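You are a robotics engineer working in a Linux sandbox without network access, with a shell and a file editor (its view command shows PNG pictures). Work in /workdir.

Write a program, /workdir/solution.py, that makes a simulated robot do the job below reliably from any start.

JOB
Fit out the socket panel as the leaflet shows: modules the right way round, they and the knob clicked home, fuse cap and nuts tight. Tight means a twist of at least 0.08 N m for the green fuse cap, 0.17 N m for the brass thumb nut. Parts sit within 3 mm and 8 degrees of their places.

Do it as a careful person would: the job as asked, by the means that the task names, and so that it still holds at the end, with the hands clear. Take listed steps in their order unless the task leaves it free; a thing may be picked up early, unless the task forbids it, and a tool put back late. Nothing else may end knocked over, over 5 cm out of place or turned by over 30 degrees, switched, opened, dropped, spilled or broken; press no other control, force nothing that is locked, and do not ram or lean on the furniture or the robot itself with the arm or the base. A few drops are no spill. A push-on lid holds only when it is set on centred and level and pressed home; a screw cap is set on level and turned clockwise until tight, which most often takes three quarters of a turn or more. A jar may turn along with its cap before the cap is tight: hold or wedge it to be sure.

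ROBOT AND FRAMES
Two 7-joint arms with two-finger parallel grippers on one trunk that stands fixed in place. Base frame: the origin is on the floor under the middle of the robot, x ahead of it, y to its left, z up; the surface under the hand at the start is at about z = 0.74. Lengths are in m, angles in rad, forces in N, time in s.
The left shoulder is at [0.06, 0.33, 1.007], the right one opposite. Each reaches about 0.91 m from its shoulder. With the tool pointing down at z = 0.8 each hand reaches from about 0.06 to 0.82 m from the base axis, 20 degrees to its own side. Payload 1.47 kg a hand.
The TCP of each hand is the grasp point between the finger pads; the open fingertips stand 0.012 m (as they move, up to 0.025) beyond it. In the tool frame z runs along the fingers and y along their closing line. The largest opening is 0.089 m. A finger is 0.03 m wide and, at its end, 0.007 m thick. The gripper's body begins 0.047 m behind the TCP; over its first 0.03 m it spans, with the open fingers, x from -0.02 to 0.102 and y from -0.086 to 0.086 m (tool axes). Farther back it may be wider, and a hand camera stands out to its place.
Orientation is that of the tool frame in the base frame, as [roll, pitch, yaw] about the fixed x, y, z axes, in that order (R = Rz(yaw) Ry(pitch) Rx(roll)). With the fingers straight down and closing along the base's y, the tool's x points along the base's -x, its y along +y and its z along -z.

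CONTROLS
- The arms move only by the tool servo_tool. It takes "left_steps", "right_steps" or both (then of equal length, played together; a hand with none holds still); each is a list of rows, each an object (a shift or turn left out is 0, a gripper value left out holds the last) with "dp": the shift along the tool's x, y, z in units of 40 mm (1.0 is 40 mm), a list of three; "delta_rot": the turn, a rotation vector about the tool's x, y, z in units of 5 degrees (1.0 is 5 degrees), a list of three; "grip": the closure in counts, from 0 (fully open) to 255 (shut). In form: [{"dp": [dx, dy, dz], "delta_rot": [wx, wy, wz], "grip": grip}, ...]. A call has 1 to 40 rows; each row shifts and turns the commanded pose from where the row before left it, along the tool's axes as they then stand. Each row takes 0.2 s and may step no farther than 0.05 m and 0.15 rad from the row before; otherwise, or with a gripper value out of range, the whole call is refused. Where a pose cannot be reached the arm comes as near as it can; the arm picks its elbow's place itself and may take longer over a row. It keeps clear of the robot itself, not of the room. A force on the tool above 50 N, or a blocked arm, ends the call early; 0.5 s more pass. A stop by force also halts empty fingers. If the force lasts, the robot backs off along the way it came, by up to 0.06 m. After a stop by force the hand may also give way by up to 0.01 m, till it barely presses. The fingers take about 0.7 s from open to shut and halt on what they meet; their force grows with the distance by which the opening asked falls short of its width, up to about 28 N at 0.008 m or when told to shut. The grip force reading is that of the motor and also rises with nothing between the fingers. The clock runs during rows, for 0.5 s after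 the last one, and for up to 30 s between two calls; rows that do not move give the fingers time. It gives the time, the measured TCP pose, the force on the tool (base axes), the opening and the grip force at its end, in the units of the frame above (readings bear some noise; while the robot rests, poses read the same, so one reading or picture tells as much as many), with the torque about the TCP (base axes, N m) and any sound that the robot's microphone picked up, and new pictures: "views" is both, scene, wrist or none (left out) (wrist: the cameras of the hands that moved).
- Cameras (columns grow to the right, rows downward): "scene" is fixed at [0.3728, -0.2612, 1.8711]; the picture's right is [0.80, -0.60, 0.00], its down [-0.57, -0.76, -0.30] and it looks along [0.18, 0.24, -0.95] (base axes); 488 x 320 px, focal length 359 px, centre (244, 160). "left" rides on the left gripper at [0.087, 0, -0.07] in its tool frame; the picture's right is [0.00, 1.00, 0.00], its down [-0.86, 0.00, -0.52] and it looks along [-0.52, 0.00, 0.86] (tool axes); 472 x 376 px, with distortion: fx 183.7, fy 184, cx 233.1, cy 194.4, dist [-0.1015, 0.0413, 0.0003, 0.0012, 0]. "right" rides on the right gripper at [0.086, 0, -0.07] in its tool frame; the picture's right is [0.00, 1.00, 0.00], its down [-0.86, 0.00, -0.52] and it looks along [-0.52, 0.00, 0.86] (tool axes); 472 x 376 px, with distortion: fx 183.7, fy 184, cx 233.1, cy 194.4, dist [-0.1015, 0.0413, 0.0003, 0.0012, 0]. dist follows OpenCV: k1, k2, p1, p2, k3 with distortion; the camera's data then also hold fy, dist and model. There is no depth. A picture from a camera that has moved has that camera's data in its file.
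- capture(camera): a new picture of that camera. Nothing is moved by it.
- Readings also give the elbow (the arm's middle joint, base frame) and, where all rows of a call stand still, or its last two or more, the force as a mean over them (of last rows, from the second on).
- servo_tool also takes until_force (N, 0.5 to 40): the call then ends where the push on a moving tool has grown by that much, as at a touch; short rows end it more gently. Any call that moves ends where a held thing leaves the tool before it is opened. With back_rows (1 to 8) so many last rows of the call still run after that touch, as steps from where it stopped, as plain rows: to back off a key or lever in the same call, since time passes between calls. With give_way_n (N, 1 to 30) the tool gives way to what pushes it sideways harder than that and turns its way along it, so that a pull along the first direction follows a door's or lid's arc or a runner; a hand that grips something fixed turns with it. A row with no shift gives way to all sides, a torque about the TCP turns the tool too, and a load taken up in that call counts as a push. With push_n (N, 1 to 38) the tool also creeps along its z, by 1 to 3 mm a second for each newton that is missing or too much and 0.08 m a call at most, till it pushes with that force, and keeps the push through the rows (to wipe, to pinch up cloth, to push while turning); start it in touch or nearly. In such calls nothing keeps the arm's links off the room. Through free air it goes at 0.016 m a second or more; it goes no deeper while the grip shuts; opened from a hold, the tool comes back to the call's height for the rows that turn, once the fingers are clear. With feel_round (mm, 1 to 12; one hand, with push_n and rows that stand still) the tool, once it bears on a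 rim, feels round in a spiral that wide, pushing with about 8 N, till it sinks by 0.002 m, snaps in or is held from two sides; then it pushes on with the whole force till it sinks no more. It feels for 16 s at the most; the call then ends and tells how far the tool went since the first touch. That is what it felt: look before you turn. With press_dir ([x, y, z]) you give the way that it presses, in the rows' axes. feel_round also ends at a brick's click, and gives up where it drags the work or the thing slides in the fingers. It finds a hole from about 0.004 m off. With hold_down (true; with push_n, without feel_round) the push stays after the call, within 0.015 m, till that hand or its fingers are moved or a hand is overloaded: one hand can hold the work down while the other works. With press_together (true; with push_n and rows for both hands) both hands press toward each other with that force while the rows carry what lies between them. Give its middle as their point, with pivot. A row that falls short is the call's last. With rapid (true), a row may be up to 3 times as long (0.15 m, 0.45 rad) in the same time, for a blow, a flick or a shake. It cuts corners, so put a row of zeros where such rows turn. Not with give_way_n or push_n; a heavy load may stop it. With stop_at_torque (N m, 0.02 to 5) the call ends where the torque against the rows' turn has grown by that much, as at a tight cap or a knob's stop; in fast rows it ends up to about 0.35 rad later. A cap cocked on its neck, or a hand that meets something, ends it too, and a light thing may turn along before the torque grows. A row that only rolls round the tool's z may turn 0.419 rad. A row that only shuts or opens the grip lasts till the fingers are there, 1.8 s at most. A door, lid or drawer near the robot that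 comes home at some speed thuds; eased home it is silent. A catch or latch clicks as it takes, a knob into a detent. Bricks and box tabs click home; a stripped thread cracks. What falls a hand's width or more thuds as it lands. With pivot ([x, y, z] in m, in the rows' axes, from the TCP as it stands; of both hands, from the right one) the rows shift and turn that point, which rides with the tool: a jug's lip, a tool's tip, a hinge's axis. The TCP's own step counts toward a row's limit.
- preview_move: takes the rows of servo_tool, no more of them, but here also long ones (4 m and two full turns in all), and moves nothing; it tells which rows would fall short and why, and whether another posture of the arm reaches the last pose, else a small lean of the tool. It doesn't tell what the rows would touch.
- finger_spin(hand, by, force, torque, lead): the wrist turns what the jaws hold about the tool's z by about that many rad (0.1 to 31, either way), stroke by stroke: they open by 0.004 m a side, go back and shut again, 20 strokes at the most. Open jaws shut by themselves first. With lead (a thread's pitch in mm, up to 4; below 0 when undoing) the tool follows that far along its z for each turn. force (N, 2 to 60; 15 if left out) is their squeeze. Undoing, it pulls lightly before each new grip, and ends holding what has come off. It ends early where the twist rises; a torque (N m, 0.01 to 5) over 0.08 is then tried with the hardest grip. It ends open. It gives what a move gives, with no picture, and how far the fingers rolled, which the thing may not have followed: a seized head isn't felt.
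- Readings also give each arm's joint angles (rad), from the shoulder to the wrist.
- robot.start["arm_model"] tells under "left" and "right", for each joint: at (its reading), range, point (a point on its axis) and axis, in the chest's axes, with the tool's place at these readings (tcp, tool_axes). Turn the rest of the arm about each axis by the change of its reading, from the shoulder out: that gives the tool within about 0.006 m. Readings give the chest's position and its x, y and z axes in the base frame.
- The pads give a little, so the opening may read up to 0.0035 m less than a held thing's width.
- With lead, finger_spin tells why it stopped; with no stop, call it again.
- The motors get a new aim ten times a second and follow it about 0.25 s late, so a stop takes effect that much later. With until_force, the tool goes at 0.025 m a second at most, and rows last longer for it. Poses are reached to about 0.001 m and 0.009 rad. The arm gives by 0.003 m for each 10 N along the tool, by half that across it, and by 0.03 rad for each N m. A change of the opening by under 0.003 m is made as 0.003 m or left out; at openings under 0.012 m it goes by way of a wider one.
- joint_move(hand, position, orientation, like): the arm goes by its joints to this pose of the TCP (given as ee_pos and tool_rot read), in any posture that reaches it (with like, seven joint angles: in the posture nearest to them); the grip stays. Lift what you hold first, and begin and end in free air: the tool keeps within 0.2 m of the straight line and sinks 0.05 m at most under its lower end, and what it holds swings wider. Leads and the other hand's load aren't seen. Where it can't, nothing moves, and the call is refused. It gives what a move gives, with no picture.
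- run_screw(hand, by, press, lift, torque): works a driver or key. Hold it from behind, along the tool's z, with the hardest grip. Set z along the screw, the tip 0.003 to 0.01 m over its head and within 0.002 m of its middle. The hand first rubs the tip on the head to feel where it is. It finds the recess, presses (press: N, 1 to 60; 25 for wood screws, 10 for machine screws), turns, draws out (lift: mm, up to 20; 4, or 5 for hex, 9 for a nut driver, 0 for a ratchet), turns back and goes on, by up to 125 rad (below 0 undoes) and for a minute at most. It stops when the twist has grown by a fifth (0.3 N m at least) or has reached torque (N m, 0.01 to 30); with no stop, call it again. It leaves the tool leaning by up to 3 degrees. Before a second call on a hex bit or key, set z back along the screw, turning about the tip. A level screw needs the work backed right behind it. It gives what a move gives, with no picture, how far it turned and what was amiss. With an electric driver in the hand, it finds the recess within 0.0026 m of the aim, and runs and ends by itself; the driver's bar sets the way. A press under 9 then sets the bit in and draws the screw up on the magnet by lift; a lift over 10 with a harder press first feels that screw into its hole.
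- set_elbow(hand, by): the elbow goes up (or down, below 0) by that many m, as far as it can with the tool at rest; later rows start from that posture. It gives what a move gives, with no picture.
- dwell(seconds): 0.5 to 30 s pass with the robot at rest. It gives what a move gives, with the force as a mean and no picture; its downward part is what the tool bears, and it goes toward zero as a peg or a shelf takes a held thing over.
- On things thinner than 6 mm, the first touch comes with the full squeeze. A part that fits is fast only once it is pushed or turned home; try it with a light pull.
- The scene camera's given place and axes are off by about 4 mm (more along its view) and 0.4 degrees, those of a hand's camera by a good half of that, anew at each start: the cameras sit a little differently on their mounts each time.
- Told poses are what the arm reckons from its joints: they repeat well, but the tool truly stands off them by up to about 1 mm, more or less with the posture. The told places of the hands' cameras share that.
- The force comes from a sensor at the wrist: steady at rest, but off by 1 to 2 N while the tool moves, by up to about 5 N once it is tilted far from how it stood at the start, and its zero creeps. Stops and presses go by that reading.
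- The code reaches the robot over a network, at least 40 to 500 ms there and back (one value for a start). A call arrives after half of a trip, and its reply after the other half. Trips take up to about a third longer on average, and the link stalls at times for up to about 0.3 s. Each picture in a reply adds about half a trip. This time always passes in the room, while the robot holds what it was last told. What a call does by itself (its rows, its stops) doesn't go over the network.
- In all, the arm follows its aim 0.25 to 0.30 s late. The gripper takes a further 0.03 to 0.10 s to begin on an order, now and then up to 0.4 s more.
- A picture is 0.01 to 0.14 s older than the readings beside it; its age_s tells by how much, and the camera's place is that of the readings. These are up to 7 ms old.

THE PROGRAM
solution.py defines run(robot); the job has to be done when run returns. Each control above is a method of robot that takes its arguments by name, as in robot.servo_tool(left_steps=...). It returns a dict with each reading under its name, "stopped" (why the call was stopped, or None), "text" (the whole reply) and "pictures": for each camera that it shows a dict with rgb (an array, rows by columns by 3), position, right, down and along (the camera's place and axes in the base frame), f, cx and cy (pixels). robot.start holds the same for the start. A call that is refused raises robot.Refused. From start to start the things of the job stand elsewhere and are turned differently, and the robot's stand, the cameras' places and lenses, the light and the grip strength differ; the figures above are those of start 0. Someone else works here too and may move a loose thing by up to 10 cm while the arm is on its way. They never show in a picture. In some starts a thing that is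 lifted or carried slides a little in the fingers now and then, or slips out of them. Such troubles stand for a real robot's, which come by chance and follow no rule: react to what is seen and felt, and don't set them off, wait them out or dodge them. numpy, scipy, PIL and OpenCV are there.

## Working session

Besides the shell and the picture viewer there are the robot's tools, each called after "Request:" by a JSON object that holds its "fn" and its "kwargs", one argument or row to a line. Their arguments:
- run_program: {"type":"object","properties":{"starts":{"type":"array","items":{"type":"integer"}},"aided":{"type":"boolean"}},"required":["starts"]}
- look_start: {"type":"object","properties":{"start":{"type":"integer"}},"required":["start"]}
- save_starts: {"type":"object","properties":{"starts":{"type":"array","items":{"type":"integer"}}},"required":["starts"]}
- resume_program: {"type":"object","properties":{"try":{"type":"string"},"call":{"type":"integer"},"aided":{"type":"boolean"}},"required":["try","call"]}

Start 0 reads:
clock: 0.0
left_ee_pos: [0.4068, 0.2221, 1.0897]
left_tool_rot: [-3.141, 0.002, -3.138]
left_ft_force: [0.0, 0.0, 0.0]
left_ft_torque: [0.0, 0.0, 0.0]
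left_gripper_width: 0.0888
left_grip_force: 0.0
left_joint angles: [0.637, -0.405, -0.264, 2.07, -0.103, 1.463, -2.733]
left_elbow: [0.0131, 0.382, 1.2961]
right_ee_pos: [0.4132, -0.2075, 1.0652]
right_tool_rot: [3.142, 0.0, -3.14]
right_ft_force: [0.0, 0.0, 0.0]
right_ft_torque: [0.0, 0.0, 0.0]
right_gripper_width: 0.0888
right_grip_force: 0.1
right_joint angles: [1.389, -0.574, -0.799, 2.096, -0.401, 1.478, -2.426]
right_elbow: [0.0741, -0.463, 1.2731]
chest position: [0.0, 0.0001, 1.0069]
chest axes: [[1.0, 0.0004, 0.0], [-0.0004, 1.0, 0.0], [0.0, 0.0, 1.0]]
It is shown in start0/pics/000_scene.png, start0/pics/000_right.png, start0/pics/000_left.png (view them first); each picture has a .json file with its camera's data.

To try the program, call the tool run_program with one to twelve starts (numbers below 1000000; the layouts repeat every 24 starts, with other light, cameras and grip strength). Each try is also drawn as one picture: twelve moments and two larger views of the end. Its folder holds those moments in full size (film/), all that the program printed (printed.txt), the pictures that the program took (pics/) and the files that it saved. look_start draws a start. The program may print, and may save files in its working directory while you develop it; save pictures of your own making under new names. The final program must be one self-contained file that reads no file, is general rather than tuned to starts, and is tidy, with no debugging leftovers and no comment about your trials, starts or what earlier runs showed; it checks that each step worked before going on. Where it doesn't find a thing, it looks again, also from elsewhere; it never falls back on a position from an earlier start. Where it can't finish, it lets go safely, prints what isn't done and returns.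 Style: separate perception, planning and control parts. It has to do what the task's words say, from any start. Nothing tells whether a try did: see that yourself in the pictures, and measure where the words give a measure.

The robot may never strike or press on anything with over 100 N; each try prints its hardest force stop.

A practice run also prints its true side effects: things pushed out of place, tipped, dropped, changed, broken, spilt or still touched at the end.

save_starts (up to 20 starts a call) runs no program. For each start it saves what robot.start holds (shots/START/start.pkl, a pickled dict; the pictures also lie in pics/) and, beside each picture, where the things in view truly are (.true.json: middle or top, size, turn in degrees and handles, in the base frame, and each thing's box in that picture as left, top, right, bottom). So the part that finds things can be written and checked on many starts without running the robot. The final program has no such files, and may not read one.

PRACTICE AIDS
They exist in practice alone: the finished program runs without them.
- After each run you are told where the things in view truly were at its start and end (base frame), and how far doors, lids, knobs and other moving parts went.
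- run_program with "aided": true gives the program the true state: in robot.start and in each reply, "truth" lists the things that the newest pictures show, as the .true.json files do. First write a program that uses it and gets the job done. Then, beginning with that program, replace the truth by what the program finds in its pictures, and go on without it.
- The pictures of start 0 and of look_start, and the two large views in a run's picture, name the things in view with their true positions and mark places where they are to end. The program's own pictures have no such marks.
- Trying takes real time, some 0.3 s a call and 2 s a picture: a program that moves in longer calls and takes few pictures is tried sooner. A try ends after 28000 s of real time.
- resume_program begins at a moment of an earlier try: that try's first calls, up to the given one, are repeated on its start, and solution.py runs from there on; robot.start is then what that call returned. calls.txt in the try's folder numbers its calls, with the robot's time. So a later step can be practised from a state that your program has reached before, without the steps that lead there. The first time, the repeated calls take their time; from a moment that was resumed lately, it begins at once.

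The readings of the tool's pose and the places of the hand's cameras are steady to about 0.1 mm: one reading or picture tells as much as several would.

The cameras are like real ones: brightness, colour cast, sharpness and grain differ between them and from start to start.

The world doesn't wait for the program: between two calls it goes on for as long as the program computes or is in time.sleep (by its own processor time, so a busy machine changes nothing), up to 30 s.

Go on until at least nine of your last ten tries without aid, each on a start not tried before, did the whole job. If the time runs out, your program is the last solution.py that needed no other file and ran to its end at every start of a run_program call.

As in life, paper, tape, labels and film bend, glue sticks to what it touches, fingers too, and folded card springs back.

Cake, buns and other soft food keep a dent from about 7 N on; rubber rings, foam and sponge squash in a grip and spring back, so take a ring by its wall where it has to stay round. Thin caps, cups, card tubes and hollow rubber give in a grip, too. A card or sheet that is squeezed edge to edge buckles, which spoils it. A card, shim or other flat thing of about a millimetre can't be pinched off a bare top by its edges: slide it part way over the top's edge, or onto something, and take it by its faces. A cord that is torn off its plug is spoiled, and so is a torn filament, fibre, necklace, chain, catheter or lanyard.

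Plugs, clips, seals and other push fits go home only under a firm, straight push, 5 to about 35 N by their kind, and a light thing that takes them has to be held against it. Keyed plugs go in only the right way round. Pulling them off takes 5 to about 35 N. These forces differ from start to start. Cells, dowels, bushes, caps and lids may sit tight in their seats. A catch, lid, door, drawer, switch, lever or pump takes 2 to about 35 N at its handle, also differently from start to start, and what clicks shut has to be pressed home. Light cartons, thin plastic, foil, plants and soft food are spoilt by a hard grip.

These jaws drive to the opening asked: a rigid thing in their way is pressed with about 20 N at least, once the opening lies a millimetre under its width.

```bash
cd /workdir; ls -laR . | head -50; cat start0/pics/*.json; nproc; free -g; python3 -c "import cv2, numpy, scipy; print(cv2.__version__, numpy.__version__, scipy.__version__)"
```

```text
.:
total 16
drwxr-xr-x  4 agent agent 4096 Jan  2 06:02 .
drwxr-xr-x 22 root  root  4096 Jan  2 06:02 ..
drwxr-xr-x  2 agent agent 4096 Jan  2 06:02 pics
drwxr-xr-x  3 agent agent 4096 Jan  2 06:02 start0

./pics:
total 8
drwxr-xr-x 2 agent agent 4096 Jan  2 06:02 .
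drwxr-xr-x 4 agent agent 4096 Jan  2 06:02 ..

./start0:
total 12
drwxr-xr-x 3 agent agent 4096 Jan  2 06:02 .
drwxr-xr-x 4 agent agent 4096 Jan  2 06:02 ..
drwxr-xr-x 2 agent agent 4096 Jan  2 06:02 pics

./start0/pics:
total 784
drwxr-xr-x 2 agent agent   4096 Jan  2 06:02 .
drwxr-xr-x 3 agent agent   4096 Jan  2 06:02 ..
-rw-r--r-- 1 agent agent    274 Jan  1  1970 000_left.json
-rw-r--r-- 1 agent agent 249631 Jan  1  1970 000_left.png
-rw-r--r-- 1 agent agent    275 Jan  1  1970 000_right.json
-rw-r--r-- 1 agent agent 267010 Jan  1  1970 000_right.png
-rw-r--r-- 1 agent agent    199 Jan  1  1970 000_scene.json
-rw-r--r-- 1 agent agent 259649 Jan  1  1970 000_scene.png
{"position": [0.3197, 0.2222, 1.1591], "right": [-0.0041, 1.0, -0.0012], "down": [0.8563, 0.0041, 0.5165], "along": [0.5165, 0.0011, -0.8563], "f": 183.7, "cx": 233.1, "cy": 194.4, "fy": 184.0, "dist": [-0.1015, 0.0413, 0.0003, 0.0012, 0], "model": "radial", "age_s": 0.039}{"position": [0.3272, -0.2088, 1.1351], "right": [-0.0011, 1.0, -0.0001], "down": [0.8568, 0.0011, 0.5158], "along": [0.5158, 0.0005, -0.8568], "f": 183.7, "cx": 233.1, "cy": 194.4, "fy": 184.0, "dist": [-0.1015, 0.0413, 0.0003, 0.0012, 0], "model": "radial", "age_s": 0.018}{"position": [0.3728, -0.2612, 1.8711], "right": [0.8014, -0.5981, 0.0], "down": [-0.5697, -0.7633, -0.3047], "along": [0.1823, 0.2442, -0.9524], "f": 358.6, "cx": 244.0, "cy": 160.0, "age_s": 0.022}2
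               total        used        free      shared  buff/cache   available
Mem:               3           0           3           0           0           3
Swap:              0           0           0
4.12.0 2.3.5 1.16.1
```

View /workdir/start0/pics/000_scene.png

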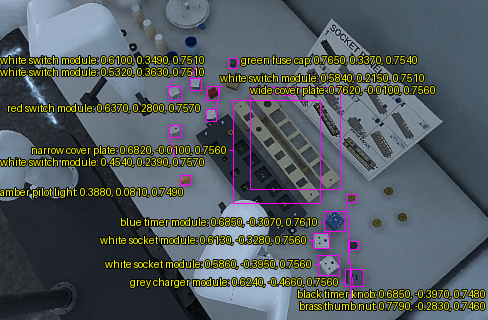

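View /workdir/start0/pics/000_right.png

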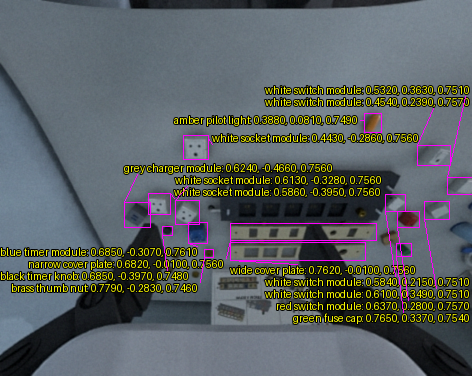

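View /workdir/start0/pics/000_left.png

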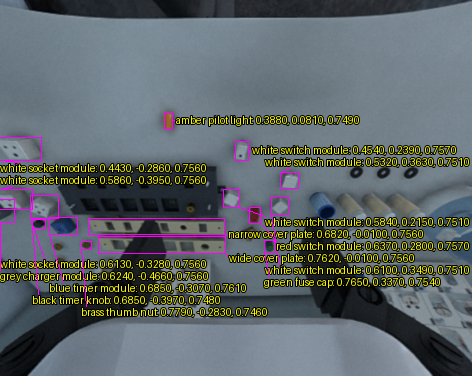

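Request:
{"fn": "save_starts", "kwargs": {
  "starts": [0,1,2,3,4,5,6,7,8,9,10,11,12,13,14,15,16,17,18,19]
}}

```text
shots/0: start.pkl, pics/000_scene.true.json, pics/000_right.true.json, pics/000_left.true.json
shots/1: start.pkl, pics/000_scene.true.json, pics/000_right.true.json, pics/000_left.true.json
shots/2: start.pkl, pics/000_scene.true.json, pics/000_right.true.json, pics/000_left.true.json
shots/3: start.pkl, pics/000_scene.true.json, pics/000_right.true.json, pics/000_left.true.json
shots/4: start.pkl, pics/000_scene.true.json, pics/000_right.true.json, pics/000_left.true.json
shots/5: start.pkl, pics/000_scene.true.json, pics/000_right.true.json, pics/000_left.true.json
shots/6: start.pkl, pics/000_scene.true.json, pics/000_right.true.json, pics/000_left.true.json
shots/7: start.pkl, pics/000_scene.true.json, pics/000_right.true.json, pics/000_left.true.json
shots/8: start.pkl, pics/000_scene.true.json, pics/000_right.true.json, pics/000_left.true.json
shots/9: start.pkl, pics/000_scene.true.json, pics/000_right.true.json, pics/000_left.true.json
shots/10: start.pkl, pics/000_scene.true.json, pics/000_right.true.json, pics/000_left.true.json
shots/11: start.pkl, pics/000_scene.true.json, pics/000_right.true.json, pics/000_left.true.json
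shots/12: start.pkl, pics/000_scene.true.json, pics/000_right.true.json, pics/000_left.true.json
shots/13: start.pkl, pics/000_scene.true.json, pics/000_right.true.json, pics/000_left.true.json
shots/14: start.pkl, pics/000_scene.true.json, pics/000_right.true.json, pics/000_left.true.json
shots/15: start.pkl, pics/000_scene.true.json, pics/000_right.true.json, pics/000_left.true.json
shots/16: start.pkl, pics/000_scene.true.json, pics/000_right.true.json, pics/000_left.true.json
shots/17: start.pkl, pics/000_scene.true.json, pics/000_right.true.json, pics/000_left.true.json
shots/18: start.pkl, pics/000_scene.true.json, pics/000_right.true.json, pics/000_left.true.json
shots/19: start.pkl, pics/000_scene.true.json, pics/000_right.true.json, pics/000_left.true.json
```

Request:
{"fn": "look_start", "kwargs": {
  "start": 1
}}

```text
clock: 0.0
left_ee_pos: [0.4078, 0.2185, 1.0311]
left_tool_rot: [-3.141, 0.002, 3.142]
left_ft_force: [0.0, 0.0, 0.0]
left_ft_torque: [0.0, 0.0, 0.0]
left_gripper_width: 0.0887
left_grip_force: 0.0
left_joint angles: [0.656, -0.405, -0.29, 2.236, -0.117, 1.297, -2.723]
left_elbow: [0.014, 0.384, 1.2959]
right_ee_pos: [0.4438, -0.1309, 1.0296]
right_tool_rot: [-3.142, 0.0, -3.142]
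right_ft_force: [0.0, 0.0, 0.0]
right_ft_torque: [0.0, 0.0, 0.0]
right_gripper_width: 0.0887
right_grip_force: 0.0
right_joint angles: [0.955, -0.175, -0.44, 2.03, -0.077, 1.271, -2.599]
right_elbow: [0.076, -0.3459, 1.3041]
chest position: [0.0001, 0.0001, 1.0071]
chest axes: [[1.0, 0.0, 0.0], [0.0, 1.0, 0.0], [0.0, 0.0, 1.0]]
pictures: runs/002_start1/pics/000_scene.png, runs/002_start1/pics/000_right.png, runs/002_start1/pics/000_left.png
```

Request:
{"fn": "save_starts", "kwargs": {
  "starts": [20,21,22,23,24,25,26,27]
}}

```text
shots/20: start.pkl, pics/000_scene.true.json, pics/000_right.true.json, pics/000_left.true.json
shots/21: start.pkl, pics/000_scene.true.json, pics/000_right.true.json, pics/000_left.true.json
shots/22: start.pkl, pics/000_scene.true.json, pics/000_right.true.json, pics/000_left.true.json
shots/23: start.pkl, pics/000_scene.true.json, pics/000_right.true.json, pics/000_left.true.json
shots/24: start.pkl, pics/000_scene.true.json, pics/000_right.true.json, pics/000_left.true.json
shots/25: start.pkl, pics/000_scene.true.json, pics/000_right.true.json, pics/000_left.true.json
shots/26: start.pkl, pics/000_scene.true.json, pics/000_right.true.json, pics/000_left.true.json
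shots/27: start.pkl, pics/000_scene.true.json, pics/000_right.true.json, pics/000_left.true.json
```

```bash
cd /workdir; ls -R shots/0; cat shots/0/pics/000_scene.true.json; python3 -c "
import pickle
s=pickle.load(open('shots/0/start.pkl','rb'))
for k,v in s.items():
    if k=='pictures':
        for c,p in v.items(): print(c,{a:(b if a!='rgb' else b.shape) for a,b in p.items()})
    else: print(k,repr(v))
"
```

```text
shots/0:
pics
start.pkl

shots/0/pics:
000_left.json
000_left.png
000_left.true.json
000_right.json
000_right.png
000_right.true.json
000_scene.json
000_scene.png
000_scene.true.json
{"time_s": 0.0, "things": [{"name": "narrow cover plate", "centre": [0.682, -0.01, 0.756], "size": [0.41, 0.046, 0.008], "yaw": -90.0, "tilt": 0, "foot_top_z": [0.752, 0.76], "box": [233, 100, 320, 203]}, {"name": "wide cover plate", "centre": [0.762, -0.01, 0.756], "size": [0.41, 0.056, 0.008], "yaw": -90.0, "tilt": 0, "foot_top_z": [0.752, 0.76], "box": [250, 87, 340, 189]}, {"name": "white socket module", "centre": [0.443, -0.286, 0.756], "size": [0.042, 0.042, 0.032], "yaw": -91.0, "tilt": 0, "foot_top_z": [0.74, 0.772]}, {"name": "white socket module", "centre": [0.586, -0.395, 0.756], "size": [0.042, 0.042, 0.032], "yaw": -94.0, "tilt": 0, "foot_top_z": [0.74, 0.772], "box": [318, 255, 339, 275]}, {"name": "white socket module", "centre": [0.613, -0.328, 0.756], "size": [0.042, 0.042, 0.032], "yaw": -126.0, "tilt": 0, "foot_top_z": [0.74, 0.772], "box": [313, 233, 329, 248]}, {"name": "grey charger module", "centre": [0.624, -0.466, 0.756], "size": [0.042, 0.042, 0.032], "yaw": -134.0, "tilt": 0, "foot_top_z": [0.74, 0.772], "box": [345, 269, 363, 286]}, {"name": "blue timer module", "centre": [0.685, -0.307, 0.761], "size": [0.042, 0.042, 0.042], "yaw": -82.0, "tilt":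 0, "foot_top_z": [0.74, 0.782], "box": [324, 211, 345, 231]}, {"name": "white switch module", "centre": [0.454, 0.239, 0.757], "size": [0.022, 0.032, 0.035], "yaw": -102.0, "tilt": 0, "foot_top_z": [0.74, 0.775], "box": [169, 125, 181, 137]}, {"name": "white switch module", "centre": [0.532, 0.363, 0.751], "size": [0.022, 0.032, 0.035], "yaw": 172.0, "tilt": 90, "foot_top_z": [0.74, 0.762], "box": [168, 86, 181, 100]}, {"name": "white switch module", "centre": [0.584, 0.215, 0.751], "size": [0.022, 0.032, 0.035], "yaw": 62.0, "tilt": 89, "foot_top_z": [0.74, 0.763], "box": [206, 109, 216, 121]}, {"name": "white switch module", "centre": [0.61, 0.349, 0.751], "size": [0.022, 0.032, 0.035], "yaw": 48.0, "tilt": 90, "foot_top_z": [0.74, 0.762], "box": [190, 78, 201, 90]}, {"name": "red switch module", "centre": [0.637, 0.28, 0.757], "size": [0.022, 0.032, 0.035], "yaw": -94.0, "tilt": 0, "foot_top_z": [0.74, 0.775], "box": [207, 86, 218, 100]}, {"name": "amber pilot light", "centre": [0.388, 0.081, 0.749], "size": [0.018, 0.018, 0.033], "yaw": 170.0, "tilt": 90, "foot_top_z": [0.74, 0.758], "box": [180, 175, 191, 184]}, {"name": "black timer knob", "centre": [0.685, -0.397, 0.748], "size": [0.024, 0.024, 0.016], "yaw": 81.0, "tilt": 0, "foot_top_z": [0.74, 0.755], "box": [348, 241, 358, 249]}, {"name": "green fuse cap", "centre": [0.765, 0.337, 0.754], "size": [0.025, 0.025, 0.028], "yaw": 122.0, "tilt": 0, "foot_top_z": [0.74, 0.767], "box": [229, 58, 237, 68]}, {"name": "brass thumb nut", "centre": [0.779, -0.283, 0.746], "size": [0.025, 0.025, 0.013], "yaw": 20.0, "tilt": 0, "foot_top_z": [0.74, 0.753], "box": [347, 194, 356, 202]}]}stopped None
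text 'clock: 0.0\nleft_ee_pos: [0.4068, 0.2221, 1.0897]\nleft_tool_rot: [-3.141, 0.002, -3.138]\nleft_ft_force: [0.0, 0.0, 0.0]\nleft_ft_torque: [0.0, 0.0, 0.0]\nleft_gripper_width: 0.0888\nleft_grip_force: 0.0\nleft_joint angles: [0.637, -0.405, -0.264, 2.07, -0.103, 1.463, -2.733]\nleft_elbow: [0.0131, 0.382, 1.2961]\nright_ee_pos: [0.4132, -0.2075, 1.0652]\nright_tool_rot: [3.142, 0.0, -3.14]\nright_ft_force: [0.0, 0.0, 0.0]\nright_ft_torque: [0.0, 0.0, 0.0]\nright_gripper_width: 0.0888\nright_grip_force: 0.1\nright_joint angles: [1.389, -0.574, -0.799, 2.096, -0.401, 1.478, -2.426]\nright_elbow: [0.0741, -0.463, 1.2731]\nchest position: [0.0, 0.0001, 1.0069]\nchest axes: [[1.0, 0.0004, 0.0], [-0.0004, 1.0, 0.0], [0.0, 0.0, 1.0]]'
clock 0.0
left_ee_pos [0.4068, 0.2221, 1.0897]
left_tool_rot [-3.141, 0.002, -3.138]
left_ft_force [0.0, 0.0, 0.0]
left_ft_torque [0.0, 0.0, 0.0]
left_gripper_width 0.0888
left_grip_force 0.0
left_joint angles [0.637, -0.405, -0.264, 2.07, -0.103, 1.463, -2.733]
left_elbow [0.0131, 0.382, 1.2961]
right_ee_pos [0.4132, -0.2075, 1.0652]
right_tool_rot [3.142, 0.0, -3.14]
right_ft_force [0.0, 0.0, 0.0]
right_ft_torque [0.0, 0.0, 0.0]
right_gripper_width 0.0888
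right_grip_force 0.1
right_joint angles [1.389, -0.574, -0.799, 2.096, -0.401, 1.478, -2.426]
right_elbow [0.0741, -0.463, 1.2731]
chest position [0.0, 0.0001, 1.0069]
chest axes [[1.0, 0.0004, 0.0], [-0.0004, 1.0, 0.0], [0.0, 0.0, 1.0]]
scene {'position': array([ 0.3728, -0.2612,  1.8711]), 'right': array([ 0.8014, -0.5981,  0.    ]), 'down': array([-0.5697, -0.7633, -0.3047]), 'along': array([ 0.1823,  0.2442, -0.9524]), 'f': 358.6, 'cx': 244.0, 'cy': 160.0, 'age_s': 0.022, 'rgb': (320, 488, 3)}
right {'position': array([ 0.3272, -0.2088,  1.1351]), 'right': array([-1.1e-03,  1.0e+00, -1.0e-04]), 'down': array([0.8568, 0.0011, 0.5158]), 'along': array([ 5.158e-01,  5.000e-04, -8.568e-01]), 'f': 183.7, 'cx': 233.1, 'cy': 194.4, 'fy': 184.0, 'dist': array([-0.1015,  0.0413,  0.0003,  0.0012,  0.    ]), 'model': 'radial', 'age_s': 0.018, 'rgb': (376, 472, 3)}
left {'position': array([0.3197, 0.2222, 1.1591]), 'right': array([-0.0041,  1.    , -0.0012]), 'down': array([0.8563, 0.0041, 0.5165]), 'along': array([ 0.5165,  0.0011, -0.8563]), 'f': 183.7, 'cx': 233.1, 'cy': 194.4, 'fy': 184.0, 'dist': array([-0.1015,  0.0413,  0.0003,  0.0012,  0.    ]), 'model': 'radial', 'age_s': 0.039, 'rgb': (376, 472, 3)}
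arm_model {'left': {'at': [0.63687, -0.40404, -0.26407, 2.06961, -0.10315, 1.46259, -2.73353], 'range': [[-3.05433, 3.05433], [-2.02458, 2.05949], [-3.05433, 3.05433], [-0.05236, 3.15905], [-3.05433, 3.05433], [-1.65806, 3.10669], [-3.05433, 3.05433]], 'point': [[0.06, 0.33, 0.0], [0.06, 0.33, 0.0], [-0.0326, 0.3985, 0.2694], [0.013, 0.3818, 0.2893], [0.3368, 0.252, 0.3295], [0.3368, 0.252, 0.3295], [0.4068, 0.2221, 0.2326]], 'axis': [[0.0, 0.0, -1.0], [0.5946, 0.804, 0.0], [0.3161, -0.2338, -0.9195], [0.381, 0.9189, -0.1027], [-0.9142, 0.391, 0.1066], [0.3932, 0.9195, -0.0003], [-0.0012, 0.0008, 1.0]], 'slides': [False, False, False, False, False, False, False], 'tcp': [0.407, 0.2219, 0.0828], 'tool_axes': [[-1.0, -0.0039, -0.0012], [-0.0039, 1.0, -0.0008], [0.0012, -0.0008, -1.0]]}, 'right': {'at': [1.38963, -0.57474, -0.79919, 2.09597, -0.40212, 1.47742, -2.42531], 'range': [[-3.05433, 3.05433], [-2.02458, 2.05949], [-3.05433, 3.05433], [-0.05236, 3.15905], [-3.05433, 3.05433], [-1.65806, 3.10669], [-3.05433, 3.05433]], 'point': [[0.06, -0.33, 0.0], [0.06, -0.33, 0.0], [0.0313, -0.4867, 0.2459], [0.0739, -0.4632, 0.2658], [0.3558, -0.2576, 0.305], [0.3558, -0.2576, 0.305], [0.4131, -0.2076, 0.208]], 'axis': [[0.0, 0.0, 1.0], [-0.9836, 0.1801, 0.0], [-0.0979, -0.5347, 0.8394], [-0.5775, 0.7174, 0.3896], [0.7504, 0.6545, -0.0929], [-0.6573, 0.7536, -0.0001], [0.0003, 0.0001, -1.0]], 'slides': [False, False, False, False, False, False, False], 'tcp': [0.4131, -0.2076, 0.0582], 'tool_axes': [[-1.0, -0.0009, -0.0003], [-0.0009, 1.0, 0.0001], [0.0003, 0.0001, -1.0]]}}
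```

```bash
cd /workdir; mkdir -p v; cat > /workdir/up.py <<'E'
import sys,cv2
def up(src,dst,box=None,s=3,gain=1.0):
    im=cv2.imread(src)
    if box: im=im[box[1]:box[3],box[0]:box[2]]
    im=cv2.resize(im,None,fx=s,fy=s,interpolation=cv2.INTER_CUBIC)
    if gain!=1: im=cv2.convertScaleAbs(im,alpha=gain)
    cv2.imwrite(dst,im)
if __name__=='__main__':
    a=sys.argv
    up(a[1],a[2],[int(x) for x in a[5].split(',')] if len(a)>5 else None,float(a[3]) if len(a)>3 else 3,float(a[4]) if len(a)>4 else 1)
E
python3 up.py shots/0/pics/000_scene.png v/a.png 3 1.5; python3 up.py shots/1/pics/000_scene.png v/b.png 3 1.3;  python3 up.py shots/1/pics/000_right.png v/c.png 3 1.3
```

```text
(no output)
```

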